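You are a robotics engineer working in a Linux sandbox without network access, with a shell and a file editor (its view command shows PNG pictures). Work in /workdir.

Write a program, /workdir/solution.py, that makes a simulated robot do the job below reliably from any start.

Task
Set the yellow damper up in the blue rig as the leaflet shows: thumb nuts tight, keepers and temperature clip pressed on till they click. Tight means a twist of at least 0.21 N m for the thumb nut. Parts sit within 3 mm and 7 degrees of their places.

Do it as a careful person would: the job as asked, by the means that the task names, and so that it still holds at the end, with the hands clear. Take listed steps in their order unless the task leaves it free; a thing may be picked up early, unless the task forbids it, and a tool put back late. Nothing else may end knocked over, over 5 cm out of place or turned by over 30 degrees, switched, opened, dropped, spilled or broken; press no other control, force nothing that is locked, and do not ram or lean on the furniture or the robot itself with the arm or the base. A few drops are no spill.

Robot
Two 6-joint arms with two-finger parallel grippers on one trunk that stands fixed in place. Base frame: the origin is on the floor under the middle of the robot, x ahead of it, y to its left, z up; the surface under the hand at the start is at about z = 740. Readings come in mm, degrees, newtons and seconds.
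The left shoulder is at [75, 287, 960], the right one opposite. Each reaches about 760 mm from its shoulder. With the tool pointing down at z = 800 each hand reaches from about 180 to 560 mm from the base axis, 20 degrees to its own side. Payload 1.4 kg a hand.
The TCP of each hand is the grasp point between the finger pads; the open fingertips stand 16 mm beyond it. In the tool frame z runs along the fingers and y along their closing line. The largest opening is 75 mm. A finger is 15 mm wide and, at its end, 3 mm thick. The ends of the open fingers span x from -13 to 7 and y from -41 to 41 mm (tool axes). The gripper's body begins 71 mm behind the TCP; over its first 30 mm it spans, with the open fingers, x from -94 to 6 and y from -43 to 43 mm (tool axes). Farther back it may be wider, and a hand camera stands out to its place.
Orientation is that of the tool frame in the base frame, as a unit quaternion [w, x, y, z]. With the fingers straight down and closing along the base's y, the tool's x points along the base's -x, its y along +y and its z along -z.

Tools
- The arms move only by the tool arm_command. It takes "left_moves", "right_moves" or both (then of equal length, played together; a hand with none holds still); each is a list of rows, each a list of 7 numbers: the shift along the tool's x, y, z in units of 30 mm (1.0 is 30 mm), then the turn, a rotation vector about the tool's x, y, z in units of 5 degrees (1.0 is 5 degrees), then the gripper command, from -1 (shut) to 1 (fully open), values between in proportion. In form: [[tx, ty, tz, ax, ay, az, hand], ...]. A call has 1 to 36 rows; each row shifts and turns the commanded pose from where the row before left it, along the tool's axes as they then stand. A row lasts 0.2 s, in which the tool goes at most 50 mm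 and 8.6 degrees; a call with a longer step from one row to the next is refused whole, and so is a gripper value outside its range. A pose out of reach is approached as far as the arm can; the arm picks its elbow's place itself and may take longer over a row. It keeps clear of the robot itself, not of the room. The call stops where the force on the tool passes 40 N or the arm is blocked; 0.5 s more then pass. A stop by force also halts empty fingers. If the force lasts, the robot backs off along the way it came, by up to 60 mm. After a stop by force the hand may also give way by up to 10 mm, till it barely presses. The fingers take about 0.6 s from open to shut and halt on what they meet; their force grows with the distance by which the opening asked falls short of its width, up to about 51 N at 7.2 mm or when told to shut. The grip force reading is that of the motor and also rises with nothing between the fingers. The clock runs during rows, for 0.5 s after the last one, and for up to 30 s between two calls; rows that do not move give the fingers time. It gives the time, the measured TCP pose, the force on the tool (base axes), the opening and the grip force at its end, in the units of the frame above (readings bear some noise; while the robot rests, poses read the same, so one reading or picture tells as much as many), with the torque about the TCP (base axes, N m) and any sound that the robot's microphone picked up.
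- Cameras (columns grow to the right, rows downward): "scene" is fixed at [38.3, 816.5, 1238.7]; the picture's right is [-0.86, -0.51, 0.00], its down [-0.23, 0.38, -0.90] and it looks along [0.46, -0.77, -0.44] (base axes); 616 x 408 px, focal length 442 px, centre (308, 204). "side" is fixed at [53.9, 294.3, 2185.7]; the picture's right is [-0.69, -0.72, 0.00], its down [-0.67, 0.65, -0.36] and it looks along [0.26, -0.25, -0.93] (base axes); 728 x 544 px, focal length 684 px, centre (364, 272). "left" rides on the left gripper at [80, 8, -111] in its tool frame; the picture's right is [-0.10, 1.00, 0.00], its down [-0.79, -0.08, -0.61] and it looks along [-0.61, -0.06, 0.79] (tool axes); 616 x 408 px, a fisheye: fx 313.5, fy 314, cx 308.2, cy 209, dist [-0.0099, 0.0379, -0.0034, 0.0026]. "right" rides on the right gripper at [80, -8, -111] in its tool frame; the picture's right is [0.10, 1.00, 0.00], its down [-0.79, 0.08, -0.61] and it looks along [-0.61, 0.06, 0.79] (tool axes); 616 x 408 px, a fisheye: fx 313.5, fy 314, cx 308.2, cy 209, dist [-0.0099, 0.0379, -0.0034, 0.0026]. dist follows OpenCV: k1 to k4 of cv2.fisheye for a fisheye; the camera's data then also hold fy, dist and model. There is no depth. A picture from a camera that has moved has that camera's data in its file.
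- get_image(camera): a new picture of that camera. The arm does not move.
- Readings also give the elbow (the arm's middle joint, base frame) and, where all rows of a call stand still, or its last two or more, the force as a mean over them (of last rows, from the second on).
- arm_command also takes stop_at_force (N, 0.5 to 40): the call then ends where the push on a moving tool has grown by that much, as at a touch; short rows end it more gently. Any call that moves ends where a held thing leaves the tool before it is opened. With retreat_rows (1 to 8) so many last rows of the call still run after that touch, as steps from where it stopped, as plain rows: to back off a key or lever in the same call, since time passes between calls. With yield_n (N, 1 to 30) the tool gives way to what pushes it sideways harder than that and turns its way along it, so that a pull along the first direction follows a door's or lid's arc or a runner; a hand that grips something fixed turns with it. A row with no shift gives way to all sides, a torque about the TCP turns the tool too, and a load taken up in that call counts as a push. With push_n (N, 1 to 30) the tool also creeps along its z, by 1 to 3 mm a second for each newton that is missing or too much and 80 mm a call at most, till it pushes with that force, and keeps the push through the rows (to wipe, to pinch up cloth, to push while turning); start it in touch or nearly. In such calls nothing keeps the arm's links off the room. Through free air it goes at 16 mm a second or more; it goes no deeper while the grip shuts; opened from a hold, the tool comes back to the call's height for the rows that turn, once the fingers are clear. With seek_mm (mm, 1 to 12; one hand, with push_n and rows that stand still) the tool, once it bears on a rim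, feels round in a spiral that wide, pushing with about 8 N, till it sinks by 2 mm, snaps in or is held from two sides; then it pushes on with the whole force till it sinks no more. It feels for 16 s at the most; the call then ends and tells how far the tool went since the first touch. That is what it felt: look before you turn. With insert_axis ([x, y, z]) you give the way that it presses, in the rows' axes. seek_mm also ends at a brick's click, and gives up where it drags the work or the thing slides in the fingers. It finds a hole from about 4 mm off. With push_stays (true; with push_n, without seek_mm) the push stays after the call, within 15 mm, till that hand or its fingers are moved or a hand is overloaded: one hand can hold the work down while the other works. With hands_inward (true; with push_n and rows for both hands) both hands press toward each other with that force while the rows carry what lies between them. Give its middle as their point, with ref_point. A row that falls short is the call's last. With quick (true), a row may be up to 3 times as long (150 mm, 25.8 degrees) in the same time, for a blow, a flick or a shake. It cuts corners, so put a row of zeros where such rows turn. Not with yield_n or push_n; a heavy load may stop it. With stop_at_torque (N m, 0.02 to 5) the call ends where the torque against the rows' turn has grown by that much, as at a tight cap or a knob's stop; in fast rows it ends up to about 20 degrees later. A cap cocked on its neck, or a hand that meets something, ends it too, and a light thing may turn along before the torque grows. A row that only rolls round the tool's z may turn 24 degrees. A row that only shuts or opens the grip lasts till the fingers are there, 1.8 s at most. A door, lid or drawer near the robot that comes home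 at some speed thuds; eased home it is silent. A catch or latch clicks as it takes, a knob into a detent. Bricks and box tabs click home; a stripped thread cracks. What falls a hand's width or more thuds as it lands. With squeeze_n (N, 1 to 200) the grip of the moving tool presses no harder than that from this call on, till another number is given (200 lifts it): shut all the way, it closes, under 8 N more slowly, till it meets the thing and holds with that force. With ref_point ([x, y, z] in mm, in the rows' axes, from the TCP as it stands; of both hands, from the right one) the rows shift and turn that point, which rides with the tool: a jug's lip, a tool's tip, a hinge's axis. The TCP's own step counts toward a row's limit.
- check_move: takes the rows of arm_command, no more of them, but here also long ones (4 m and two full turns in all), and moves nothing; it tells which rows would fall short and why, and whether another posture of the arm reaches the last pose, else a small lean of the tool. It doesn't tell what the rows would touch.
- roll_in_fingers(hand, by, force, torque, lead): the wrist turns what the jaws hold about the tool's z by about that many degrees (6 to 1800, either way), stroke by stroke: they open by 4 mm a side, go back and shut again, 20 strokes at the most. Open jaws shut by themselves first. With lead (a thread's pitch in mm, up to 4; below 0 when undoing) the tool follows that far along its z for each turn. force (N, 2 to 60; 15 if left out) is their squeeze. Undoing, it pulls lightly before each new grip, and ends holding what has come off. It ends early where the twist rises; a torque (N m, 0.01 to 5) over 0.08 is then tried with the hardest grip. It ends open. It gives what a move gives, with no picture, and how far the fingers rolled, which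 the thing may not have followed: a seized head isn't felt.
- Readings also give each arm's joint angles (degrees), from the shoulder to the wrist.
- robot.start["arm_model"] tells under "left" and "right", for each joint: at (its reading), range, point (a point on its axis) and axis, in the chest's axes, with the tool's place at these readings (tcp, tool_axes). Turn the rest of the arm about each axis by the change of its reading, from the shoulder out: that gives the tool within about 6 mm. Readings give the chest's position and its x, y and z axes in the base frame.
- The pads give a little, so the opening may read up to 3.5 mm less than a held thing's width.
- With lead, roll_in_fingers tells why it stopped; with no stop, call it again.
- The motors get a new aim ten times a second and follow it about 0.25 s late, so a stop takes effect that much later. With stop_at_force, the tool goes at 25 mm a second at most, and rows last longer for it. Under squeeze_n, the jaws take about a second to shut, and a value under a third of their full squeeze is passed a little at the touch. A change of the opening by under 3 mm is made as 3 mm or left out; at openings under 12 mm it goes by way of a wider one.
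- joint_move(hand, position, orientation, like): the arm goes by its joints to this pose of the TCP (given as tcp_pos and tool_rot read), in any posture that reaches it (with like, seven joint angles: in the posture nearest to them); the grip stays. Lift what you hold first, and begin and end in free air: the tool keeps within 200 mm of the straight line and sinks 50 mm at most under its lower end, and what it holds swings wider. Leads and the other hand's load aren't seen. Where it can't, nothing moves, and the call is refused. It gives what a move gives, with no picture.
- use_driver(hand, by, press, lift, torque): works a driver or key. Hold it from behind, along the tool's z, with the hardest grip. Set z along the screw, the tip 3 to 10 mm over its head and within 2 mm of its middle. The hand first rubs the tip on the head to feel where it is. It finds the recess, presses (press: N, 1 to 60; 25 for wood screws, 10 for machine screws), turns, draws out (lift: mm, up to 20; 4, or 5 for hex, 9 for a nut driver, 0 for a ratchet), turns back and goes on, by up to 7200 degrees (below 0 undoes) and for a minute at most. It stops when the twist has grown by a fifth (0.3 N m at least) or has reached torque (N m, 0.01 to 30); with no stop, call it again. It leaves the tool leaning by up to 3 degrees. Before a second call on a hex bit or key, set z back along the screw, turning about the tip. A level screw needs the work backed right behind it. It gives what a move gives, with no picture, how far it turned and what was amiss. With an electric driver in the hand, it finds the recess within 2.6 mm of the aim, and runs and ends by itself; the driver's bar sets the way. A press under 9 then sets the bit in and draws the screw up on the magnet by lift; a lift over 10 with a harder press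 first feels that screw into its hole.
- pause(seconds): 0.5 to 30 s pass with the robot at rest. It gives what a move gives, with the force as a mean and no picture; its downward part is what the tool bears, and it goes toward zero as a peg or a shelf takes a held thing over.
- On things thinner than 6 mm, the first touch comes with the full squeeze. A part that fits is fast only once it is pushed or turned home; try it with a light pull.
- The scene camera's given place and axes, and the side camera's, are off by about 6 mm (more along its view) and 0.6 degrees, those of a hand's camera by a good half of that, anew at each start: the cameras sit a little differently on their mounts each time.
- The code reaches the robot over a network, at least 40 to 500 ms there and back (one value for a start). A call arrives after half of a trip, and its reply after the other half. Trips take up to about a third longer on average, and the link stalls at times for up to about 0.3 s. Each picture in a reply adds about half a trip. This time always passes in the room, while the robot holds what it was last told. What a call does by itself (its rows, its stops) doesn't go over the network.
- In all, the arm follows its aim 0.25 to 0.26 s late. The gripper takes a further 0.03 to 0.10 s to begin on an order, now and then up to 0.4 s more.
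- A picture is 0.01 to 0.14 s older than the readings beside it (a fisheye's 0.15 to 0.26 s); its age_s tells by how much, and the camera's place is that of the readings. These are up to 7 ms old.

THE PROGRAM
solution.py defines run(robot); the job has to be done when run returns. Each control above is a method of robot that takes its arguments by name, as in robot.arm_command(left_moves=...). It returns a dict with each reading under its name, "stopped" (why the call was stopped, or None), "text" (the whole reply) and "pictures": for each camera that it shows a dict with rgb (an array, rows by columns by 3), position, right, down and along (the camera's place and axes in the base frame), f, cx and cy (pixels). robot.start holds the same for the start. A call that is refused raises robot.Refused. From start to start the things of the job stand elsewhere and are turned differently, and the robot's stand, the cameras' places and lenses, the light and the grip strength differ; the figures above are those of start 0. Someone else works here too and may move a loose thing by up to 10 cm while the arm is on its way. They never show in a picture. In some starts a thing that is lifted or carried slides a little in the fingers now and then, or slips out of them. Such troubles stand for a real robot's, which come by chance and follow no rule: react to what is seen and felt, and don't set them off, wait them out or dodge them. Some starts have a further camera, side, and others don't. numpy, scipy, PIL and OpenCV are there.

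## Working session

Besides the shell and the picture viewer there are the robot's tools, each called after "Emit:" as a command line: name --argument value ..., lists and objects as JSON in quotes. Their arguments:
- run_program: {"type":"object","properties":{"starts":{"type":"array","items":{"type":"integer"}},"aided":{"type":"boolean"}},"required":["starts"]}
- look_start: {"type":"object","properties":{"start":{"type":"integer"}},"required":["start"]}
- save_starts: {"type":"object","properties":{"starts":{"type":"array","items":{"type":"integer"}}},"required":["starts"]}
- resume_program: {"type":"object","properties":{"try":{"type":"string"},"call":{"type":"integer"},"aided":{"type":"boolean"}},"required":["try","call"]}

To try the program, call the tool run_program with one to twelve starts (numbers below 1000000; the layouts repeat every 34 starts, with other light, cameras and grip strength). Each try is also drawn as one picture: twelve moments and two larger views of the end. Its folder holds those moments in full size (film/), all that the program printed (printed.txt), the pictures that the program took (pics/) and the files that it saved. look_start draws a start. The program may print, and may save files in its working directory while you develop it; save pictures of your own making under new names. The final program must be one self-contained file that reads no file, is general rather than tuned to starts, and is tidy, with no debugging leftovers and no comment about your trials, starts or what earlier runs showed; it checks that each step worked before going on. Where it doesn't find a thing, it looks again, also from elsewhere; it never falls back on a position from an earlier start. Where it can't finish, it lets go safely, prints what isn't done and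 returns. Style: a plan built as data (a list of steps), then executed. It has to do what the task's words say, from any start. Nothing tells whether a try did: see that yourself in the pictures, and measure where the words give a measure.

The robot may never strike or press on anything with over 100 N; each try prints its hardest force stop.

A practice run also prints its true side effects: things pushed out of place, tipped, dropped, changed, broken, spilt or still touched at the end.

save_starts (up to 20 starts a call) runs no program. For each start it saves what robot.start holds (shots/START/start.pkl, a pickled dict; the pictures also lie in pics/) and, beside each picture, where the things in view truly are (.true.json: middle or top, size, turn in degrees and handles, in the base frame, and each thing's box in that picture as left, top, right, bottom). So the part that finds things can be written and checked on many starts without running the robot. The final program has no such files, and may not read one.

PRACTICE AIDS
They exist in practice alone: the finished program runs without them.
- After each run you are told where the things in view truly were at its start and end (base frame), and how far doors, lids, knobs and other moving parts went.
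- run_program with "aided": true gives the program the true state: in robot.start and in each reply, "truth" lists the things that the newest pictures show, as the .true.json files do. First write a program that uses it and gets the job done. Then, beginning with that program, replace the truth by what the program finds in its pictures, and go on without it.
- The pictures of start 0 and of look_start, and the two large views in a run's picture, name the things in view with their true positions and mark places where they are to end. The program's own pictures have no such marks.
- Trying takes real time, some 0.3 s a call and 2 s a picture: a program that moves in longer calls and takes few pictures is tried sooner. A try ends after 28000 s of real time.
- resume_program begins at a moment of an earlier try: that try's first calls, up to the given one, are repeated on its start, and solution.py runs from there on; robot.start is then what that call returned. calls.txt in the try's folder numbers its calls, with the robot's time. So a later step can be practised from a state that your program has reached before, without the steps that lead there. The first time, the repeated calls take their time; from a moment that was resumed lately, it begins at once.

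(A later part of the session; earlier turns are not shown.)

```bash
cd /workdir; cat src/a_geom.py src/c_shape.py src/d_models.py src/e_view.py
```

```text
import contextlib
import copy
import functools
import itertools
from dataclasses import dataclass, field

import cv2
import numpy as np
from scipy import ndimage
from scipy.optimize import least_squares
from scipy.spatial.transform import Rotation

# ---------------------------------------------------------------- geometry (mm, degrees)

X, Y, Z = np.eye(3)


def turn(axis, degrees):
    """Rotation matrix about a unit axis."""
    return cv2.Rodrigues(np.radians(degrees) * np.asarray(axis, float))[0]


def frame(position=(0, 0, 0), rotation=None):
    """A 4 x 4 pose."""
    pose = np.eye(4)
    pose[:3, 3] = position
    if rotation is not None:
        pose[:3, :3] = rotation
    return pose


def flat(x, y, z, yaw=0.0):
    """An upright pose."""
    return frame((x, y, z), turn(Z, yaw))


def inverse(pose):
    return frame(-pose[:3, :3].T @ pose[:3, 3], pose[:3, :3].T)


def apply(pose, points):
    return np.asarray(points, float) @ pose[:3, :3].T + pose[:3, 3]


def shifted(pose, shift):
    return frame(pose[:3, 3] + shift, pose[:3, :3])


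def nudged(pose, step, about=None):
    """The pose moved by step = (shift, rotation vector), turning about a point."""
    about = pose[:3, 3] if about is None else about
    rotation = turn(step[3:], 1.0)
    return frame(rotation @ (pose[:3, 3] - about) + about + step[:3], rotation @ pose[:3, :3])


def rotation_vector(rotation):
    return np.degrees(Rotation.from_matrix(rotation).as_rotvec())


def difference(pose, origin):
    """The step that nudges origin onto pose."""
    return np.r_[pose[:3, 3] - origin[:3, 3], rotation_vector(pose[:3, :3] @ origin[:3, :3].T)]


def yaw_of(pose):
    return np.degrees(np.arctan2(pose[1, 0] - pose[0, 1], pose[0, 0] + pose[1, 1]))


def tilt_of(pose):
    return np.degrees(np.arccos(np.clip(pose[2, 2], -1, 1)))


def wrap(degrees, period=360.0):
    return (degrees + period / 2) % period - period / 2


def norm(vector):
    return np.linalg.norm(vector, axis=-1)


# ---------------------------------------------------------------- shapes

class Shape:
    """Boxes and cylinders, with the edges of them that show in a picture."""

    def __init__(self, spacing=2.0):
        self.spacing = spacing
        self.boxes, self.cylinders, self.outlines = [], [], []
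        self.points, self.tangents = np.zeros((0, 3)), np.zeros((0, 3))

    def _add(self, points, tangents):
        self.points = np.vstack([self.points, points])
        self.tangents = np.vstack([self.tangents, np.broadcast_to(tangents, points.shape)])
        return self

    def _along(self, length):
        count = max(2, int(length / self.spacing))
        return (np.arange(count) + 0.5) / count

    def line(self, start, end):
        start, span = np.array(start, float), np.subtract(end, start)
        return self._add(start + self._along(norm(span))[:, None] * span, span / norm(span))

    def path(self, corners):
        for start, end in zip(corners, corners[1:]):
            self.line(start, end)
        return self

    def rectangle(self, xs, ys, z):
        return self.path([(xs[i], ys[j], z) for i, j in ((0, 0), (1, 0), (1, 1), (0, 1), (0, 0))])

    def circle(self, centre, radius, axis=2):
        angles = 2 * np.pi * self._along(max(2 * np.pi * radius, 12 * self.spacing))[:, None]
        u, v = np.eye(3)[(axis + 1) % 3], np.eye(3)[(axis + 2) % 3]
        return self._add(centre + radius * (u * np.cos(angles) + v * np.sin(angles)),
                         v * np.cos(angles) - u * np.sin(angles))

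    def box(self, xs, ys, zs, edges="top sides"):
        self.boxes.append(np.array([xs, ys, zs], float).T)
        if "top" in edges:
            self.rectangle(xs, ys, zs[1])
        if "foot" in edges:
            self.rectangle(xs, ys, zs[0])
        if "sides" in edges:
            for x, y in itertools.product(xs, ys):
                self.line((x, y, zs[0]), (x, y, zs[1]))
        return self

    def cylinder(self, centre, radius, span, edges="top sides", axis=2):
        """centre: the two coordinates across the axis; span: the two ends along it."""
        foot, top = (np.insert(np.array(centre, float), axis, end) for end in span)
        self.cylinders.append((foot, radius, span[1] - span[0], axis))
        if "top" in edges:
            self.circle(top, radius, axis)
        if "foot" in edges:
            self.circle(foot, radius, axis)
        if "sides" in edges:
            self.outlines.append((foot + self._along(span[1] - span[0])[:, None] * (top - foot),
                                  radius, np.eye(3)[axis]))
        return self

    @property
    def reach(self):
        """How far the shape goes from its origin."""
        return norm(self.points).max()

    @property
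    def middle(self):
        return self.points.mean(0)

    def edges(self, eye):
        """Points and tangents of all edges, with the cylinders' outlines as seen from eye."""
        points, tangents = [self.points], [self.tangents]
        for spine, radius, axis in self.outlines:
            toward = eye - spine[0]
            toward = toward - (toward @ axis) * axis
            distance = norm(toward)
            if distance > 1.5 * radius:
                cosine = radius / distance
                across = np.cross(axis, toward) * np.sqrt(1 - cosine ** 2)
                for side in (1, -1):
                    points.append(spine + (toward * cosine + side * across) * cosine)
                    tangents.append(np.broadcast_to(axis, spine.shape))
        return np.vstack(points), np.vstack(tangents)

    def hides(self, eye, points, grow=-0.25):
        """Which of the points lie behind the solids, grown by a margin, as seen from eye."""
        rays = points - eye
        rays = np.where(np.abs(rays) < 1e-9, 1e-9, rays)
        hidden = np.zeros(len(points), bool)
        for low, high in self.boxes:
            first, second = (low - grow - eye) / rays, (high + grow - eye) / rays
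            enter, leave = np.minimum(first, second).max(1), np.maximum(first, second).min(1)
            hidden |= (enter < leave) & (enter < 1) & (leave > 0)
        for foot, radius, length, axis in self.cylinders:
            across = [(axis + 1) % 3, (axis + 2) % 3]
            start, step = (eye - foot)[across], rays[:, across]
            a, b = (step * step).sum(1), step @ start
            root = np.sqrt(np.maximum(b * b - a * (start @ start - (radius + grow) ** 2), 0))
            first = (foot[axis] - grow - eye[axis]) / rays[:, axis]
            second = (foot[axis] + length + grow - eye[axis]) / rays[:, axis]
            enter = np.maximum(np.minimum(first, second), (-b - root) / a)
            leave = np.minimum(np.maximum(first, second), (-b + root) / a)
            hidden |= (enter < leave) & (enter < 1) & (leave > 0)
        return hidden

    def skin(self, spacing):
        """Points all over the solids' surfaces."""
        def steps(low, high):
            return np.linspace(low, high, int(np.ceil((high - low) / spacing)) + 1)

        faces = []
        for box, axis in itertools.product(self.boxes, range(3)):
            lines = [box[:, axis] if other == axis else steps(*box[:, other]) for other in range(3)]
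            faces.append(np.stack(np.meshgrid(*lines), -1).reshape(-1, 3))
        for foot, radius, length, axis in self.cylinders:
            rims = [(radius, along) for along in steps(0, length)]
            rims += itertools.product(steps(0, radius)[:-1], (0, length))
            for size, along in rims:
                angles = steps(0, 2 * np.pi * size) / max(size, 1e-9)
                faces.append(foot + np.insert(size * np.c_[np.cos(angles), np.sin(angles)], axis, along, 1))
        return np.vstack(faces)

    def distance(self, points):
        """How far each point is from the solids (negative inside)."""
        nearest = np.full(points.shape[:-1], np.inf)
        gaps = [np.maximum(low - points, points - high) for low, high in self.boxes]
        for foot, radius, length, axis in self.cylinders:
            offset = points - foot
            gaps.append(np.stack([norm(np.delete(offset, axis, -1)) - radius,
                                  np.abs(offset[..., axis] - length / 2) - length / 2], -1))
        for gap in gaps:
            nearest = np.minimum(nearest, norm(np.maximum(gap, 0)) + np.minimum(gap.max(-1), 0))
        return nearest


@functools.cache
def skin_of(shape, spacing):
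    return shape.skin(spacing).astype(np.float32)


# ---------------------------------------------------------------- the rig and the hand

TABLE = 740.0
PLATE = np.array([[-88.0, 58.0], [-243.0, 247.4]])
PLATE_TOP = 14.0
FULL_OPENING = 75.0


def rig_shape():
    """The rig; x = 0 is the damper's axis and z = 0 the table."""
    rig = Shape(2.5).box(*PLATE, (2, 12), "top foot")
    rig.box(PLATE[0] + (2, -2), PLATE[1] + (2, -2), (0, PLATE_TOP), "")
    rig.box((-22.2, 22.2), (126.2, 230.4), (12, 18.4), "top")
    rig.box((-31.4, 31.4), (-150.2, -81.7), (12, 18.3), "top")
    rig.box((-75.3, -31), (-118.1, -97.7), (12, 18.3), "")
    rig.path([(-33, -118.1, 18.4), (-75.3, -118.1, 18.4), (-75.3, -97.7, 18.4), (-33, -97.7, 18.4)])
    rig.box((-28, 28), (-243, -163), (12, 61.5), "")
    rig.rectangle((-40.1, -27.6), (156.8, 217.3), 14.3).rectangle((-15.3, 15.3), (-233.1, -172.5), 62.4)
    rig.spacing = 1.2
    for x, y in itertools.product((-75.9, 46.3), (-230.9, 235.2)):
        rig.circle((x, y, 16.6), 4.1)
    for dowel in ((0, 214), (0, 188), (17, -131), (-17, -131)):
        rig.cylinder(dowel, 3.9, (20, 41.6))
    for post in ((34, 27), (-34, 27)):
        rig.cylinder(post, 3.8, (18, 100.6), "top").cylinder(post, 8.1, (12, 18), "top")
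    for stud in ((-66, 92), (-66, -108)):
        rig.cylinder(stud, 6.9, (12, 33), "top").cylinder(stud, 2.9, (33, 50.3))
    return rig


def finger_outlines():
    """The open fingers' outlines as their camera sees them, in the tool frame."""
    fingers = Shape(1.5)
    for side in (-1, 1):
        for outline in ([(-7.2, 0.5, 14), (-14.7, 0.5, 7), (-42.2, 0.5, -35)],
                        [(6, 3.7, 11), (7.6, 6.8, -13.5), (7.4, 20.2, -45)]):
            fingers.path([(x, side * (FULL_OPENING / 2 + y), z) for x, y, z in outline])
    fingers.spacing = 0.25
    for side in (-1, 1):
        fingers.line((4, side * 38.0, 18.7), (4, side * 40.0, 18.7))
    return fingers


def finger_pieces(opening):
    """Corners of the convex pieces of the fingers and of their rack, in the tool frame."""
    levels = [(17, -8, 6, 3.5), (-13.5, -28, 8, 7), (-62, -60, 10, 27)]  # z, back, front, thickness
    pieces = [np.array([(x, side * (opening / 2 + y), z) for z, back, front, thickness in pair
                        for x in (back, front) for y in (0, thickness)])
              for pair in zip(levels, levels[1:]) for side in (-1, 1)]
    return pieces + [np.array(list(itertools.product((-60, 10), (y, y + 25), (-56, -100))), float)
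                     for y in np.arange(-62.5, 60, 25)]


def finger_skin():
    """Points on the inner and outer faces of the finger on the +y side, as if the grip were shut."""
    inner, outer = [], []
    for z in (17, 12, 7, 1, -5, -11, -18, -25, -32, -40, -48, -56, -64):
        back, front, thickness = (np.interp(-z, (-17, 13.5, 62), ends) for ends in ((-8, -44, -96), (6, 8, 10), (3.3, 8, 27)))
        for x in np.linspace(back, front, int((front - back) / (5 if z > -5 else 8)) + 2):
            inner += [(x, 0, z)] * (z > -20)
            outer.append((x, thickness, z))
    return np.array(inner), np.array(outer)


RIG = rig_shape()
INNER_FACE, OUTER_FACE = finger_skin()
PEDESTAL = Shape().box((150, 165), (-700, 700), (TABLE, 865), "")  # the robot's, in the base frame
GRIPPER_BODY = Shape().box((-96, 10), (-45, 45), (-110, -56), "").box((-60, 10), (-62, 62), (-100, -60), "")
CAMERA_BODY = Shape().box((-13, 13), (-21, 21), (-24, 8), "")
HOUSING = np.vstack([GRIPPER_BODY.skin(16), apply(frame((80, 0, -111), turn(Y, -38)), CAMERA_BODY.skin(14)),
                     np.linspace((10, 0, -125), (80, 0, -120), 6),
                     Shape().cylinder((-44, 0), 36, (-200, -110), "").skin(24)])


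# ---------------------------------------------------------------- pictures and edge fitting

TONES = np.array([[0.25, 1, 0.5], [0.5, -1, 0.5], [0.25, 0, -1]], np.float32)  # light, red, yellow


def given_camera_pose(picture):
    axes = np.array([picture["right"], picture["down"], picture["along"]], float).T
    return frame(picture["position"], Rotation.from_matrix(axes).as_matrix())


def sample(image, pixels, how=cv2.INTER_LINEAR):
    return cv2.remap(image, pixels.astype(np.float32), None, how)


class View:
    """A picture of a hand camera; pose is the camera's (x right, y down, z along)."""

    def __init__(self, picture, pose):
        self.pose = pose
        self.rgb = np.ascontiguousarray(picture["rgb"], np.uint8)
        self.focal = np.array([picture["f"], picture.get("fy", picture["f"])])
        self.centre = np.array([picture["cx"], picture["cy"]])
        self.lens = np.r_[np.asarray(picture["dist"], float)[::-1], 1.0]
        self.free = np.zeros(self.rgb.shape[:2], np.uint8)
        self.free[4:-4, 4:-4] = 1
        self.hand = self.links = self.labels = None

    def project(self, points):
        local = (points - self.pose[:3, 3]) @ self.pose[:3, :3]
        radius = np.maximum(norm(local[..., :2]), 1e-9)
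        angle = np.arctan2(radius, local[..., 2])
        bent = angle * np.polyval(self.lens, np.minimum(angle, 1.5) ** 2)
        return self.centre + self.focal * local[..., :2] * (bent / radius)[..., None]

    def rays(self, pixels):
        """The pixels' directions in the camera's axes."""
        offset = (np.asarray(pixels, float) - self.centre) / self.focal
        bent = np.maximum(norm(offset), 1e-9)
        angle = bent
        for _ in range(8):
            angle = bent / np.polyval(self.lens, angle ** 2)
        return np.concatenate([offset * (np.sin(angle) / bent)[..., None], np.cos(angle)[..., None]], -1)

    def blank_out(self, points, margin):
        """Marks what the points' hull covers as not showing the scene."""
        hull = cv2.convexHull(self.project(points).round().astype(np.int32))
        cv2.fillPoly(self.free, [hull], 0)
        cv2.polylines(self.free, [hull], True, 0, 2 * margin + 1)

    def sees(self, points):
        return sample(self.free, self.project(points)[None], cv2.INTER_NEAREST)[0] > 0

    def hidden(self, points, bodies, grow):
        """Which of the points lie behind any of bodies = [(shape, pose)], grown by a margin."""
        hidden = np.zeros(len(points), bool)
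        for shape, pose in bodies:
            back = inverse(pose)
            hidden[~hidden] = shape.hides(apply(back, self.pose[:3, 3]), apply(back, points[~hidden]), grow)
        return hidden

    def unhidden(self, points, bodies):
        """Those of the points that are in the picture and not behind the bodies."""
        points = points[self.sees(points)]
        return points[~self.hidden(points, bodies, -0.25)]

    def visible_edges(self, bodies, others=(), behind=None):
        """Edge points and tangents of bodies that nothing hides. behind: only those that this body would hide."""
        eye = self.pose[:3, 3]
        found = [(shape.edges(apply(inverse(pose), eye)), pose) for shape, pose in bodies]
        points = np.vstack([apply(pose, edge[0]) for edge, pose in found])
        tangents = np.vstack([edge[1] @ pose[:3, :3].T for edge, pose in found])
        keep = self.sees(points)
        if behind:
            keep[keep] = self.hidden(points[keep], [behind], -1.2)
        for group, grow in ((bodies, -0.25), (others, 1.5)):
            keep[keep] = ~self.hidden(points[keep], group, grow)
        return points[keep], tangents[keep]

    def edge_profiles(self, points, tangents, reach):
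        """For each edge point: its normal's gradient by the point's place, and the contrast
        at half-pixel steps along that normal."""
        pixels = self.project(points)
        slopes = np.stack([(self.project(points + 0.1 * axis) - pixels) / 0.1 for axis in np.eye(3)], -1)
        along = np.einsum("nij,nj->ni", slopes, tangents)
        along /= np.maximum(norm(along), 1e-9)[:, None]
        normals = along[:, ::-1] * (1, -1)
        steps = np.arange(-2 * reach - 4, 2 * reach + 5) / 2
        places = pixels[:, None] + steps[:, None] * normals[:, None]
        tones = sum(sample(self.rgb, places + side * along[:, None], cv2.INTER_CUBIC) @ TONES
                    for side in (-1.0, 0.0, 1.0)) / 3
        contrast = norm(tones[:, 3:] + tones[:, 2:-1] - tones[:, 1:-2] - tones[:, :-3]) / 2
        contrast = (contrast[:, 1:] + contrast[:, :-1]) / (2 * tones[..., 0].mean(1, keepdims=True) + 60)
        contrast *= sample(self.free, places[:, 2:-2], cv2.INTER_NEAREST)
        return np.einsum("ni,nij->nj", normals, slopes), contrast


def on_level(eye, rays, z):
    """Where rays from eye meet the level z."""
    return eye + rays * ((z - eye[..., 2]) / np.minimum(rays[..., 2], -1e-3))[..., None]


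def nearest_edges(contrast, expected, width):
    """For each profile the offset (pixels) of the likeliest edge about expected, and its strength."""
    left, middle, right = contrast[:, :-2], contrast[:, 1:-1], contrast[:, 2:]
    peaks = (middle > left) & (middle >= right) & (left > 0) & (right > 0)
    steps = (np.arange(middle.shape[1]) - middle.shape[1] // 2) / 2
    offsets = steps + (right - left) / np.maximum(2 * middle - left - right, 1e-6) / 4
    strength = peaks * middle ** 2 / (middle ** 2 + 0.12 ** 2)
    score = strength * np.sqrt(middle) * np.exp(-0.5 * ((steps - expected[:, None]) / width) ** 2)
    best = np.arange(len(score)), score.argmax(1)
    return np.where(peaks[best], offsets[best], 0), strength[best]


def covariance(deviations, pose=frame()):
    """The covariance of a six-part step, from its standard deviations along and about a pose's axes."""
    axes = np.kron(np.eye(2), pose[:3, :3])
    return axes * np.maximum(deviations, 1e-3) ** 2 @ axes.T


@dataclass
class Fit:
    step: np.ndarray         # how the bodies have to be nudged
    information: np.ndarray  # inverse covariance of that step, from the pictures alone
    support: float           # share of the visible edges that the pictures confirm
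    count: int               # number of visible edge points


def fit_edges(views, bodies, about, spread, others=(), reaches=(8, 4, 2, 2), behind=None):
    """Moves bodies = [(shape, pose)] as one, about a point, until their edges lie on those in
    the views. spread: standard deviations (or the covariance) of the six-part step."""
    prior = np.linalg.inv(spread if np.ndim(spread) == 2 else covariance(spread))
    step, fit = np.zeros(6), Fit(np.zeros(6), np.zeros((6, 6)), 0.0, 0)
    for reach in reaches:
        moved = [(shape, nudged(pose, step, about)) for shape, pose in bodies]
        rows, contrasts = [], []
        for view in views:
            points, tangents = view.visible_edges(moved, others, behind)
            if len(points):
                gradient, contrast = view.edge_profiles(points, tangents, reach)
                rows.append(np.c_[gradient, np.radians(np.cross(points - about - step[:3], gradient))])
                contrasts.append(contrast)
        if sum(map(len, rows)) < 8:
            return Fit(step, np.zeros((6, 6)), 0.0, 0)
        rows, contrast, change = np.vstack(rows), np.vstack(contrasts), np.zeros(6)
        for width in np.geomspace(reach, max(reach / 3, 0.8), 4):
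            offsets, strength = nearest_edges(contrast, rows @ change, width)
            for _ in range(2):
                miss = offsets - rows @ change
                weights = strength / (1 + (miss / width) ** 2) ** 2
                information = (rows.T * weights) @ rows / max(width, 1.5) ** 2
                pull = (rows.T * weights) @ offsets / max(width, 1.5) ** 2
                change = np.linalg.solve(information + prior, pull - prior @ step)
        step = difference(nudged(nudged(frame(about), step), change), frame(about))
        support = np.mean(strength / (1 + (offsets - rows @ change) ** 4))
        fit = Fit(step, information, float(support), len(rows))
    return fit
```

```bash
cd /workdir; cat src/f_hand.py; cat dev.py; cat t_flip.py; cat ed.py; cat solution.py
```

```text
# ---------------------------------------------------------------- one hand

STIFFNESS = np.radians([80, 80, 80, 10, 10, 10])         # N m for a degree by which a joint trails its command
FRICTION = np.array([0.38, 0.5, 0.5, 0.7, 0.74, 0.64])   # how far each joint trails when it bears nothing
RUBBING = np.array([0, 0.08, 0.08, 0, 0, 0])             # and how much farther for each N m
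PLAY = np.array([0.16, 0.07, 0.04, 0.07, 0.08, 0.07])    # how far each link trails its motor
JERK = np.array([[0.05, 0.2, 0.35, 0.12, 0.08, 0.08],    # how far each joint may miss a step onward
                 [0.08, 0.3, 0.45, 0.22, 0.12, 0.12]])   # and a step back
SUBSETS = np.array(list(itertools.product((0, 1), repeat=6)))[1:]
SHOULDER = np.eye(6)[1]
MOST_ROWS = 36
MOST_LEAD = 9.0  # a joint that trails its command by more for long counts as blocked


class Setback(Exception):
    """A move didn't come off; the step may be tried again."""


class Hand:
    """An arm with its gripper and camera. Poses are true ones, as far as they are calibrated;
    joint angles are as the motors read them."""

    def __init__(self, robot, name):
        self.robot, self.name, self.side = robot, name, SIDES[name]
        self.base, self.offsets, self.sag = frame(), np.zeros(6), np.zeros(6)
        self.links, self.wood, self.heard = None, None, ""
        self.take_readings(robot.start)
        self.mount = inverse(forward(self.side, self.joints)) @ given_camera_pose(robot.start["pictures"][name])
        self.aim, self.aim_is_known, self.drag = self.joints, False, np.zeros(6)
        self.load, self.touching = np.zeros(6), False
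        self.opening = FULL_OPENING

    def take_readings(self, reply):
        joints = np.delete(reply[self.name + "_joint angles"], 2)
        miss = reply[self.name + "_tcp_pos"] - forward(self.side, joints)[:3, 3]
        self.joints = joints + np.linalg.pinv(jacobian(self.side, joints, np.zeros(3))[:3]) @ miss
        self.links = np.clip(self.joints if self.links is None else self.links, self.joints - PLAY, self.joints + PLAY)
        self.force = np.array(reply[self.name + "_ft_force"], float)
        self.torque = np.array(reply[self.name + "_wrist_torque"], float)
        self.width = reply[self.name + "_grip_width"]
        self.heard += str(reply.get("heard", ""))

    def pose_at(self, links):
        return self.base @ forward(self.side, links + self.offsets + self.sag * gravity_torques(self.side, links))

    def joints_for(self, poses):
        joints = backward(self.side, inverse(self.base) @ poses) - self.offsets
        return joints - self.sag * gravity_torques(self.side, joints)

    def within_reach(self, poses):
        """The poses, drawn toward the shoulder where the elbow would be too straight."""
        inward = (apply(self.base, shoulder(self.side)) - poses[..., :3, 3]) * (1, 1, 0)
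        poses = poses.copy()
        for _ in range(50):
            poses[..., :3, 3] += inward / 300 * (self.joints_for(poses)[..., 2:3] < BENT)
        return poses

    @property
    def pose(self):
        return self.pose_at(self.links)

    def friction(self, joints):
        return FRICTION + RUBBING * np.abs(gravity_torques(self.side, joints))

    def look(self):
        self.take_readings(self.robot.pause(seconds=0.5))
        view = View(self.robot.get_image(camera=self.name)["pictures"][self.name], self.pose @ self.mount)
        view.hand, view.links = self, self.links
        self.hide_fingers(view)
        return view

    def hide_fingers(self, view):
        view.free[4:-4, 4:-4] = 1
        for piece in finger_pieces(self.width):
            view.blank_out(apply(view.pose @ inverse(self.mount), piece), 2)

    def fix_aim(self, anew=False):
        """Gives an absolute command, so that the relative rows start from a known one."""
        if anew or not self.aim_is_known:
            pose = forward(self.side, self.aim)
            x, y, z, w = Rotation.from_matrix(pose[:3, :3]).as_quat()
            with contextlib.suppress(self.robot.Refused):
                reply = self.robot.joint_move(hand=self.name, position=pose[:3, 3].tolist(), orientation=[w, x, y, z],
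                                              like=np.insert(self.aim, 2, 0).tolist())
                self.take_readings(reply)
                self.aim_is_known = True
                if reply["stopped"]:
                    self.lose_aim()
                    raise Setback(reply["stopped"])

    def lose_aim(self):
        self.aim, self.aim_is_known, self.drag = self.joints, False, np.zeros(6)

    def command(self, aims, hold=0, may_stop=False, **options):
        """Plays commanded joint angles, one set a row. Returns why it stopped early, or None."""
        poses, rows = forward(self.side, np.vstack([self.aim, *aims] + [aims[-1]] * hold)), []
        for start, end in zip(poses, poses[1:]):
            step = difference(inverse(start) @ end, frame())
            count = int(max(norm(step[:3]) / 48, norm(step[3:]) / 8.3)) + 1
            for done in range(count):
                shift = turn(step[3:], -done / count) @ step[:3]
                rows.append(np.r_[shift / count / 30, step[3:] / count / 5, 2 * self.opening / FULL_OPENING - 1].tolist())
        for first in range(0, len(rows), MOST_ROWS):
            reply = self.robot.arm_command(**{self.name + "_moves": rows[first:first + MOST_ROWS]}, **options)
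            self.take_readings(reply)
            if reply["stopped"]:
                self.lose_aim()
                if may_stop:
                    return reply["stopped"]
                raise Setback(reply["stopped"])
        self.aim = aims[-1]
        return None

    def follow(self, path, hold=0, touching=False, lead=0, **options):
        """Moves through joint angles, one set a row, leading each joint by its friction and load.
        touching: the hand may end up bearing on something. lead: what it takes to press on that."""
        if not self.touching:
            self.load = np.clip(self.aim - self.joints - self.drag * self.friction(self.joints), -6, 6)
        self.touching, aims = touching, []
        for previous, joints in zip([self.joints, *path], path):
            self.drag = np.clip(self.drag + 8 * (joints - previous), -1, 1)
            aims.append(joints + self.load + self.drag * self.friction(joints))
        return self.command(np.clip(np.array(aims) + lead, LOWEST + 1, HIGHEST - 1), hold, **options)

    def leads_to_bear(self, path, weight, point):
        """How the leads have to change along a path for a weight (N) that hangs at a point of the tool."""
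        leads = weight * leads_to_press(self.side, np.vstack([self.joints, path]) + self.offsets, point)
        return leads[0] - leads[1:]

    def swing(self, joints, hold=0):
        """Goes to joint angles, all joints in step."""
        return self.follow(paced(self.side, [self.joints, joints]), hold)

    def slide(self, pose, stride=4.0, hold=0, **options):
        """Goes straight to a pose, stride mm a row."""
        start = self.pose
        step = difference(pose, start)
        count = int(max(norm(step[:3]), 2 * norm(step[3:])) / stride) + 1
        path = self.joints_for(np.array([nudged(start, step * done / count) for done in range(count + 1)]))
        return self.follow(path[1:] + self.joints - path[0], hold, **options)

    def wheel(self, tool, centre, first, last, stride=7.5, hold=1, **options):
        """Goes from one angle to another of a tool pose that turns about the upright through a centre."""
        angles = np.linspace(first, last, int(abs(last - first) / stride) + 2)[1:]
        path = self.joints_for(np.array([nudged(tool, np.r_[np.zeros(5), angle], centre) for angle in angles]))
        return self.follow(path, hold, **options)

    def set_grip(self, opening, hold=0, **options):
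        self.opening = opening
        return self.command([self.aim], hold, **options)

    def finest_step(self, miss, slopes):
        """The change of the joints that is likeliest to undo a miss."""
        chosen = slopes * SUBSETS[:, None]
        steps = np.linalg.solve(np.swapaxes(chosen, 1, 2) @ chosen + np.eye(6), (miss @ chosen)[..., None])[..., 0]
        jerks = np.where(steps * self.drag > 0, *JERK) * SUBSETS
        step = steps[np.argmin(norm(miss - steps @ slopes.T) ** 2 + jerks ** 2 @ (slopes ** 2).sum(0) / 2)]
        return np.where(np.abs(step) > 0.02, step, 0)

    def home_in(self, pose, point, tolerance, tries=10):
        """Creeps till a point of the tool is where it is at pose. tolerance: along and about the three axes."""
        weights, band, stuck = 1 / np.array(tolerance), 2 * (self.friction(self.joints) + PLAY), np.zeros(6)
        start, wander = self.aim - self.joints, max(9 - self.joints[2] / 5, 0)  # a straight elbow wanders
        for _ in range(tries):
            if np.any(np.abs(self.aim - self.joints - start) > band + 3.5 + wander):
                raise Setback("something is in the hand's way")
            miss = weights * difference(pose @ frame(point), self.pose @ frame(point))
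            if np.abs(miss).max() < 1:
                return
            step = self.finest_step(miss, weights[:, None] * jacobian(self.side, self.joints, point))
            way, before = np.sign(step), self.links
            take_up = band * np.where(way * self.drag > 0, 0.06 * stuck, 0.4 * (1 + np.abs(self.drag)))
            self.drag = np.where(way, way, self.drag)
            self.command(np.linspace(self.aim, self.aim + step + way * take_up, 4)[1:], 2)
            stuck = np.where(way, way * (self.links - before) < np.abs(step) / 4, stuck)

    def dip_line(self, point):
        """How a point of the tool moves for each mm that the shoulder lowers it, and the degrees that takes."""
        slope = self.base[:3, :3] @ jacobian(self.side, self.joints, point)[:3, 1]
        return slope / -slope[2], 1 / -slope[2]

    def dip(self, point, z):
        """Lowers a point of the tool toward the height z by the shoulder alone, since the elbow moves in
        jerks. It presses with a few newtons on what it meets. Returns the height reached."""
        def height():
            return apply(self.pose, point)[2]

        step = SHOULDER * self.dip_line(point)[1]
        self.follow(self.joints + np.linspace(0, height() - z, 5)[1:, None] * step, 2, touching=True)
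        if height() > z + 2:
            self.command([self.aim + min(height() - z, 6) * step], 2)
        return height()

    def push(self, joints, force, point):
        """At these joint angles, presses down for a second with a point of the tool."""
        lead = force * leads_to_press(self.side, joints + self.offsets, point)
        lasting = lead * min(1, MOST_LEAD / np.abs(lead).max())
        self.fix_aim()
        self.touching = True
        self.command(joints + np.array([lasting] * 3 + [lead] * 3 + [lasting, lead / force]), may_stop=True)

    def relax(self, hold=1):
        """Commands the joints to where they are, so that the hand neither bears nor presses."""
        self.fix_aim()
        self.load, self.drag, self.touching = np.zeros(6), np.zeros(6), True
        self.command(np.linspace(self.aim, self.joints, 3)[1:], hold)


def leads_to_press(side, joints, point):
    """By how much the command has to lead joint angles (..., 6) for each newton that a point presses down with."""
    poses, points, axes = skeleton(side, joints)
    tip = (poses[..., :3, :3] @ point[..., None])[..., 0] + poses[..., :3, 3]
    return -np.cross(axes, tip[..., None, :] - points)[..., 2] / 1000 / STIFFNESS


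def paced(side, corners, stride=28.0, twist=5.0):
    """Joint angles along a line of corners, evenly spaced for the tool, slower at both ends."""
    path = np.vstack([np.linspace(start, end, 4, endpoint=False) for start, end in zip(corners, corners[1:])] + [corners[-1]])
    poses = forward(side, path)
    steps = np.array([difference(*pair) for pair in zip(poses[1:], poses)])
    rows = np.r_[0, np.cumsum(np.maximum(norm(steps[:, :3]) / stride, norm(steps[:, 3:]) / twist) + 1e-9)]
    pace = np.r_[0.3, 0.7, np.ones(max(int(np.ceil(rows[-1])) - 1, 0)), 0.7, 0.3]
    return np.stack([np.interp(np.cumsum(pace) / pace.sum() * rows[-1], rows, joint) for joint in path.T], -1)


import sys;sys.path.insert(0,'/workdir')
import sol
from sol import *
import pickle,time,os,re
np.set_printoptions(suppress=True,precision=2,linewidth=200)
KINDS={k.name:k for k in vars(sol).values() if isinstance(k,Kind)}
TRUE={'load cell':'load cell','crosshead':'crosshead block','damper':'test damper','spacer':'eye spacer','bush':'eye bush','washer':'eye washer','weight':'load weight','sensor':'stroke sensor','saddle':'load saddle','thumb nut':'thumb nut','keeper':'sensor keeper'}
class Spy:
    def __init__(s,robot,n=0): s.r=robot;s.n=n;s.start=robot.start;s.Refused=robot.Refused;s.truth=None;s.t=robot.start.get('time_s',0);s.f=open('calls.log','a')
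    def __getattr__(s,k):
        def call(**kw):
            key='left_moves' if 'left_moves' in kw else 'right_moves'
            if G.drop and G.carrying and k=='arm_command' and len(kw[key])>=9:
                j=min(G.drop,len(kw[key])-4);G.drop=0;rows=[list(x) for x in kw[key][:j+3]]
                for x in rows[j:]: x[6]=1
                s.r.arm_command(**{key:rows});r=s.r.arm_command(**{key:[[0,0,0,0,0,0,-1]]*3});s.n+=2;r['stopped']='forced drop';return r
            r=getattr(s.r,k)(**kw);s.n+=1;s.truth=r.get('truth',s.truth);s.t=r.get('time_s',s.t)
            h='left' if 'left_moves' in kw or kw.get('hand')=='left' else 'right'
            if k!='get_image':
                t=r['text'];ex=[l for l in t.split('\n') if not re.match(r'(left|right)[_ ]|time_s|chest',l)]
                s.f.write('%d %s %.1f %s %s F%s T%s w%s %s %s\n'%(s.n,k,s.t,h,r.get(h+'_tcp_pos'),r.get(h+'_ft_force'),r.get(h+'_wrist_torque'),r.get(h+'_grip_width'),{a:(len(b) if 'moves' in a else b) for a,b in kw.items() if a not in('position','orientation','like','hand')},' | '.join(ex)[:600]));s.f.flush()
            return r
        return call
class G: drop=0;carrying=False;drops={};spy=None;k=0;last=None;f=None;views=[]
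def say(*a):
    if G.f is None: G.f=open('log.txt','a')
    print('[%d %.0f]'%(G.spy.n,G.spy.t),*[('%.2f'%x if isinstance(x,float) else x) for x in a],file=G.f,flush=True)
def note(*a):
    if len(a)>1 and isinstance(a[1],View):
        v,bodies,fit=a[1:4]
        if G.last is None or G.last[0] is not v:
            G.k+=1;G.last=(v,cv2.resize(v.rgb[...,::-1].copy(),None,fx=2,fy=2,interpolation=cv2.INTER_CUBIC))
            os.makedirs('o',exist_ok=True)
        im=G.last[1];col=(255,0,255) if a[0]!='rig' else (0,255,0)
        for u in v.project(v.visible_edges(bodies)[0]): cv2.circle(im,tuple(((u+.5)*32-8).astype(int)),12,col,-1,cv2.LINE_AA,4)
        cv2.imwrite('o/%04d.jpg'%G.spy.n,im)
        names={id(k.shape):k.name for k in KINDS.values()}
        with open('views.pkl','ab') as f: pickle.dump(dict(n=G.spy.n,tag=a[0],png=cv2.imencode('.png',v.rgb)[1],free=cv2.imencode('.png',v.free)[1],pose=v.pose,focal=v.focal,centre=v.centre,lens=v.lens,tool=v.pose@inverse(v.hand.mount),hand=v.hand.name,wood=v.hand.wood,bodies=[(names.get(id(s),'rig'),p) for s,p in bodies],truth=G.spy.truth,support=fit.support),f)
        say(a[0],'step',fit.step,'sup',fit.support,'n',fit.count,*a[4:])
    else: say(*a)
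sol.note=note
def dump(b,name):
    hs=[{k:v for k,v in vars(h).items() if k!='robot'} for h in b.hands]
    pickle.dump((G.spy.n,hs,[[(t.kind.name,t.pose) for t in L] for L in (b.loose,b.placed)],b.working and b.working.name),open(name+'.pkl','wb'));say('checkpoint',name)
def restore(robot,path):
    n,hs,L,w=pickle.load(open(path,'rb'));G.spy=Spy(robot,n);b=Fitter.__new__(Fitter);b.hands=[]
    for d in hs:
        h=Hand.__new__(Hand);h.heard='';vars(h).update(d);h.robot=G.spy;b.hands.append(h)
    b.loose,b.placed=[[Thing(KINDS[k],p) for k,p in l] for l in L];b.working=next((h for h in b.hands if h.name==w),None)
    b.grip=b.doubtful=None;b.shunned=[];b.dropped=set();b.chance=np.random.default_rng(0)
    return b
def fresh(robot):
    G.spy=Spy(robot);return Fitter(G.spy)
def survey(b):
    views=b.survey();pickle.dump([dict(hand=v.hand.name,links=v.links,png=cv2.imencode('.png',v.rgb)[1]) for v in views]+[G.spy.start],open('sv.pkl','wb'));dump(b,'c0')
def go(b,first=None,last=18):
    first=len(b.placed) if first is None else first;failed=set()
    for i in range(first,last):
        if any(j in failed for j in NEEDS.get(i,())): failed.add(i);continue
        G.drop=G.drops.get(i,0);t=time.process_time();ok=b.carry_out(STEPS[i]);say('STEP',i,'ok' if ok else 'FAILED','cpu',time.process_time()-t,tr(STEPS[i].kind))
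        if not ok:
            print('FAILED',i);failed.add(i)
            if i<5: break
            b.doubtful=None
            with contextlib.suppress(Setback): b.put_right(STEPS[i])
        dump(b,'c%d'%(i+1))
    if last==18: b.stand_down(STEPS[i])
def tr(kind):
    return [(t['centre'],t['yaw'],t['tilt'],t['foot_top_z']) for t in G.spy.truth or [] if t['name']==TRUE.get(kind.name) or 'clip' in t['name'] and kind is CLIP]
_cmd=Hand.command
def _command(h,aims,hold=0,**o):
    a0,q0=h.aim.copy(),h.joints.copy();r=_cmd(h,aims,hold,**o)
    with open('moves.pkl','ab') as f: pickle.dump(dict(n=G.spy.n,hand=h.name,a0=a0,q0=q0,aims=np.array(aims),hold=hold,q1=h.joints.copy(),F=h.force,T=h.torque,w=h.width,touch=h.touching,stop=r,load=h.load.copy()),f)
    return r
Hand.command=_command
def peek(h,kind):
    os.makedirs('o',exist_ok=True);v=h.look();cv2.imwrite('o/%04d.jpg'%G.spy.n,cv2.resize(v.rgb[...,::-1].copy(),None,fx=2,fy=2,interpolation=cv2.INTER_CUBIC));return tr(kind)
NEEDS={7:[5],8:[6],9:[7],10:[8],12:[11],13:[11],16:[15],17:[16]}
_travel=Bench.travel
def _trav(b,hand,pose,grip=None):
    G.carrying=bool(grip)
    try: return _travel(b,hand,pose,grip)
    finally: G.carrying=False
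Bench.travel=_trav
_again=Fitter.find_again
def _ag(b,thing,step):
    try: _again(b,thing,step)
    finally: say('again',thing.kind.name,[(t.middle,round(tilt_of(t.pose))) for t in b.loose if t.kind is thing.kind],tr(thing.kind))
Fitter.find_again=_ag
from bm import *
def flip(kind,pose,step):
    t=Thing(kind,pose);s=''
    t0=time.process_time()
    for k in range(4):
        x=plan_transfer(b.hands,t,step,b.terrain(t))
        if not x: s+=' NONE';break
        tool=t.pose@x.grasp
        s+=' | %s c%d pitch %d at %s -> tilt %d (%d,%d) pitch %d'%(x.hand.name[0],x.cost,-np.degrees(np.arcsin(tool[2,0])),apply(x.grasp,FINGER_END).round(),tilt_of(x.target),*x.target[:2,3],-np.degrees(np.arcsin((x.target@x.grasp)[2,0])))
        if x.final: break
        t.pose=x.target
    print(kind.name,pose[:3,3].round(),round(tilt_of(pose)),s,'%.1fs'%(time.process_time()-t0),flush=True)
for k,st in ((KEEPER,12),(BUSH,6)):
    b=rest('runs/043_start%s/c%d.pkl'%(sys.argv[1],st))
    for r in k.tumbles:
        for p in ((-140,-60,0,20),(-40,-50,14,70),(100,-250,0,110)):
            flip(k,flat(*p)@r,STEPS[st])
def sub(f,a,b):
    f='/workdir/src/'+f if '/' not in f else f
    s=open(f).read();assert s.count(a)>=1,(f,a);open(f,'w').write(s.replace(a,b))
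def between(f,a,b,new):
    f='/workdir/src/'+f
    s=open(f).read();i=s.index(a);j=s.index(b,i) if b else len(s);open(f,'w').write(s[:i]+new+s[j:])
import sys;sys.path.insert(0,'/workdir')
from dev import *
DROPS={35:{5:7,14:5},37:{9:8,15:6},38:{12:6,16:8},39:{7:6,13:8},40:{6:5,11:7},41:{10:7,14:9},42:{2:8,12:9},43:{4:6,13:5},44:{0:8,9:5},45:{8:8,10:9},62:{1:6,15:9},63:{6:9,17:6}}
def run(robot):
    G.drops=DROPS[int(re.findall(r'start(\d+)',os.getcwd())[-1])]
    b=fresh(robot);survey(b);go(b)
```

```bash
cd /workdir; for f in runs/04[0-5]_*/log.txt; do grep -H "SETBACK" $f | grep -v "forced drop" | cut -c6-140; done | head -90; cat t_k.py; cat cz.py
```

```text
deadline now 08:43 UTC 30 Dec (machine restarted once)
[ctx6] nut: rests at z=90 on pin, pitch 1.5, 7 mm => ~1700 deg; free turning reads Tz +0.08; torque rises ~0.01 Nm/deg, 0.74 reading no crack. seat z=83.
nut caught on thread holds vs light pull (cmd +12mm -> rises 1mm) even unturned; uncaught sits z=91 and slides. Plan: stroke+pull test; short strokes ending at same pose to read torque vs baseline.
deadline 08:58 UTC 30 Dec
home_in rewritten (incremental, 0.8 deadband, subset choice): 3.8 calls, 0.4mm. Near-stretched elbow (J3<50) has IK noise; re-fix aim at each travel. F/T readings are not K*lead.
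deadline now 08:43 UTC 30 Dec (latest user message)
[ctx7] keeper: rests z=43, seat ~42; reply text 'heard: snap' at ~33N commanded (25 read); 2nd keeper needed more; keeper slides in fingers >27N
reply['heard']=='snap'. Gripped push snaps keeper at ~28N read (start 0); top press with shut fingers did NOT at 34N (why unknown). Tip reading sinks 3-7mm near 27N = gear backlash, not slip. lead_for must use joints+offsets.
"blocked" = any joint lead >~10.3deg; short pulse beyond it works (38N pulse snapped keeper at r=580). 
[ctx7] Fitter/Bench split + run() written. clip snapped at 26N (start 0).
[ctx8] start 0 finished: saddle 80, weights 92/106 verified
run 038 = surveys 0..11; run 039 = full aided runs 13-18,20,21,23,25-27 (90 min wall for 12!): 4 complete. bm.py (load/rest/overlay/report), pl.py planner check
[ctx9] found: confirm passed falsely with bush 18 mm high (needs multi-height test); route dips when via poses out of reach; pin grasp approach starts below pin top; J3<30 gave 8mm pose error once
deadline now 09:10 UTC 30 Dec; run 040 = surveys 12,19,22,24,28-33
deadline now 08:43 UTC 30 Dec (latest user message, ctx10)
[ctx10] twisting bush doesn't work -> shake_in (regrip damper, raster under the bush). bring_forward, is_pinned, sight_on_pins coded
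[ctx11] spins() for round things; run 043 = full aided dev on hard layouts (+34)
041_start15/log.txt:[361 657] SETBACK stopped in row 9 (left hand): the arm was blocked; the commanded pose is now the measured one
041_start15/log.txt:[386 700] SETBACK stopped in row 9 (left hand): the arm was blocked; the commanded pose is now the measured one
042_start15/log.txt:[431 747] SETBACK it wouldn't go on
043_start36/log.txt:[687 1373] SETBACK it isn't where it was
043_start36/log.txt:[699 1399] SETBACK it isn't where it was
043_start36/log.txt:[711 1420] SETBACK it isn't where it was
043_start36/log.txt:[723 1440] SETBACK it isn't where it was
043_start36/log.txt:[1085 2108] SETBACK it slipped out of the fingers
043_start36/log.txt:[1107 2150] SETBACK the fingers didn't shut on it as they should
043_start36/log.txt:[1137 2205] SETBACK the fingers didn't shut on it as they should
043_start36/log.txt:[1310 2545] SETBACK no hand can take it
043_start36/log.txt:[1310 2545] SETBACK no hand can take it
043_start36/log.txt:[1310 2545] SETBACK no hand can take it
043_start46/log.txt:[446 863] SETBACK it has slid too far in the fingers
043_start46/log.txt:[527 1000] SETBACK stopped in row 6 (left hand): the held thing left the tool; the commanded pose is now the measur
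043_start46/log.txt:[812 1567] SETBACK it is nowhere to be seen
043_start46/log.txt:[872 1673] SETBACK it is nowhere to be seen
043_start46/log.txt:[932 1791] SETBACK no hand can take it
043_start46/log.txt:[932 1791] SETBACK no hand can take it
043_start46/log.txt:[932 1791] SETBACK no hand can take it
043_start46/log.txt:[932 1791] SETBACK no hand can take it
043_start49/log.txt:[97 230] SETBACK something is in the hand's way
043_start49/log.txt:[124 283] SETBACK something is in the hand's way
043_start49/log.txt:[496 1042] SETBACK it isn't where it was
043_start52/log.txt:[151 305] SETBACK stopped in row 8 (right hand): the held thing left the tool; the commanded pose is now the measur
043_start52/log.txt:[1152 2222] SETBACK it isn't where it was
043_start53/log.txt:[878 1680] SETBACK it isn't where it was
043_start54/log.txt:[985 1770] SETBACK it didn't click
043_start55/log.txt:[116 231] SETBACK stopped in row 6 (left hand): the held thing left the tool; the commanded pose is now the measure
043_start55/log.txt:[307 559] SETBACK something is in the hand's way
043_start55/log.txt:[959 1847] SETBACK it didn't click
043_start55/log.txt:[988 1898] SETBACK it didn't click
043_start55/log.txt:[1016 1946] SETBACK it didn't click
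043_start55/log.txt:[1195 2230] SETBACK it is nowhere to be seen
043_start55/log.txt:[1271 2354] SETBACK it is nowhere to be seen
043_start55/log.txt:[1343 2470] SETBACK it is nowhere to be seen
043_start56/log.txt:[159 330] SETBACK something is in the hand's way
043_start58/log.txt:[332 678] SETBACK the fingers didn't shut on it as they should
043_start58/log.txt:[548 1123] SETBACK it doesn't sit in its place
043_start58/log.txt:[724 1462] SETBACK it is nowhere to be seen
043_start58/log.txt:[800 1606] SETBACK it is nowhere to be seen
043_start58/log.txt:[876 1749] SETBACK it is nowhere to be seen
043_start58/log.txt:[952 1889] SETBACK it is nowhere to be seen
043_start58/log.txt:[1028 2030] SETBACK it is nowhere to be seen
043_start59/log.txt:[88 184] SETBACK it isn't where it was
043_start59/log.txt:[1072 2040] SETBACK it didn't click
043_start59/log.txt:[1103 2095] SETBACK it didn't click
043_start59/log.txt:[1137 2157] SETBACK it didn't click
043_start66/log.txt:[362 674] SETBACK it slipped out of the fingers
043_start66/log.txt:[688 1313] SETBACK it slipped out of the fingers
043_start66/log.txt:[703 1339] SETBACK it isn't where it was
043_start66/log.txt:[715 1363] SETBACK it isn't where it was
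043_start66/log.txt:[727 1387] SETBACK it isn't where it was
043_start66/log.txt:[739 1412] SETBACK it isn't where it was
043_start66/log.txt:[751 1436] SETBACK it isn't where it was
044_start46/log.txt:[529 1004] SETBACK stopped in row 6 (left hand): the held thing left the tool; the commanded pose is now the measur
045_start35/log.txt:[993 2103] SETBACK it has slid too far in the fingers
045_start35/log.txt:[1018 2157] SETBACK it has slid too far in the fingers
045_start35/log.txt:[1050 2220] SETBACK it has slid too far in the fingers
045_start37/log.txt:[912 1706] SETBACK it isn't where it was
045_start38/log.txt:[1111 2340] SETBACK it isn't where it was
045_start39/log.txt:[254 491] SETBACK it isn't where it was
045_start39/log.txt:[675 1258] SETBACK it is nowhere to be seen
045_start39/log.txt:[761 1420] SETBACK it is nowhere to be seen
045_start39/log.txt:[864 1617] SETBACK it is nowhere to be seen
045_start39/log.txt:[965 1807] SETBACK it is nowhere to be seen
045_start39/log.txt:[1053 1977] SETBACK it is nowhere to be seen
045_start39/log.txt:[1139 2134] SETBACK it is nowhere to be seen
045_start39/log.txt:[1242 2328] SETBACK it is nowhere to be seen
045_start39/log.txt:[1330 2499] SETBACK it is nowhere to be seen
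045_start40/log.txt:[103 209] SETBACK something is in the hand's way
045_start40/log.txt:[112 225] SETBACK something is in the hand's way
045_start40/log.txt:[121 242] SETBACK something is in the hand's way
045_start40/log.txt:[131 256] SETBACK something is in the hand's way
045_start40/log.txt:[144 278] SETBACK something is in the hand's way
045_start40/log.txt:[159 304] SETBACK something is in the hand's way
045_start40/log.txt:[177 333] SETBACK it isn't where it was
045_start40/log.txt:[345 635] SETBACK it is nowhere to be seen
045_start41/log.txt:[215 477] SETBACK it isn't where it was
045_start41/log.txt:[235 512] SETBACK it isn't where it was
045_start41/log.txt:[255 548] SETBACK it isn't where it was
045_start41/log.txt:[275 586] SETBACK it isn't where it was
045_start41/log.txt:[295 625] SETBACK it isn't where it was
045_start41/log.txt:[315 663] SETBACK it isn't where it was
045_start41/log.txt:[335 698] SETBACK it isn't where it was
045_start41/log.txt:[355 736] SETBACK it isn't where it was
045_start43/log.txt:[274 535] SETBACK no hand can take it
045_start43/log.txt:[274 535] SETBACK no hand can take it
045_start43/log.txt:[274 535] SETBACK no hand can take it
045_start43/log.txt:[274 535] SETBACK no hand can take it
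from bm import *
from cz import views_of,mk
R_=[r for r in views_of('runs/045_start35') if r['n'] in (990,993,999,1024,982,1009) and r['tag'] in('held','pick look')]
ims=[]
for r in R_:
    v=mk(r);p=r['bodies'][0][1];c=v.project(apply(p,(0,0,8))).astype(int);k=7
    for on in (0,1):
        im=draw(v,[(KEEPER.shape,p)],k) if on else cv2.resize(v.rgb[...,::-1].copy(),None,fx=k,fy=k,interpolation=cv2.INTER_CUBIC)
        im=im[(c[1]-30)*k:(c[1]+30)*k,(c[0]-30)*k:(c[0]+30)*k];im=(255*(im/255.)**.5).astype(np.uint8);cv2.putText(im,str(r['n']),(5,20),0,.7,(0,255,255),2);ims.append(cv2.resize(im,(330,330)))
grid(ims,4)
from dev import *
def views_of(d):
    f=open('runs/'+d+'/views.pkl','rb');R=[]
    try:
        while 1: R.append(pickle.load(f))
    except EOFError: pass
    return R
def mk(r):
    v=View.__new__(View);v.rgb=cv2.imdecode(r['png'],1);v.free=cv2.imdecode(r['free'],0);v.pose=r['pose'];v.focal=r['focal'];v.centre=r['centre'];v.lens=r['lens'];v.labels=None;return v
if __name__=='__main__':
    ims=[]
    for r in views_of('037_start0')+views_of('036_start0'):
        if r['bodies'][0][0]=='temperature clip' and len(ims)<12:
            v=mk(r);c=v.project(apply(r['bodies'][0][1],(0,0,24))).astype(int)
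            x0,y0=np.clip(c-(85,85),0,(616-170,408-170))
            im=cv2.resize(v.rgb[y0:y0+170,x0:x0+170,::-1],None,fx=2.2,fy=2.2,interpolation=cv2.INTER_CUBIC)
            im=(255*(im/255.)**.7).astype(np.uint8)
            cv2.putText(im,str(r['n']),(5,18),0,.6,(0,255,255),2);ims.append(im)
    cv2.imwrite('v/a.png',np.vstack([np.hstack(ims[i:i+4]) for i in range(0,12,4)]))
```

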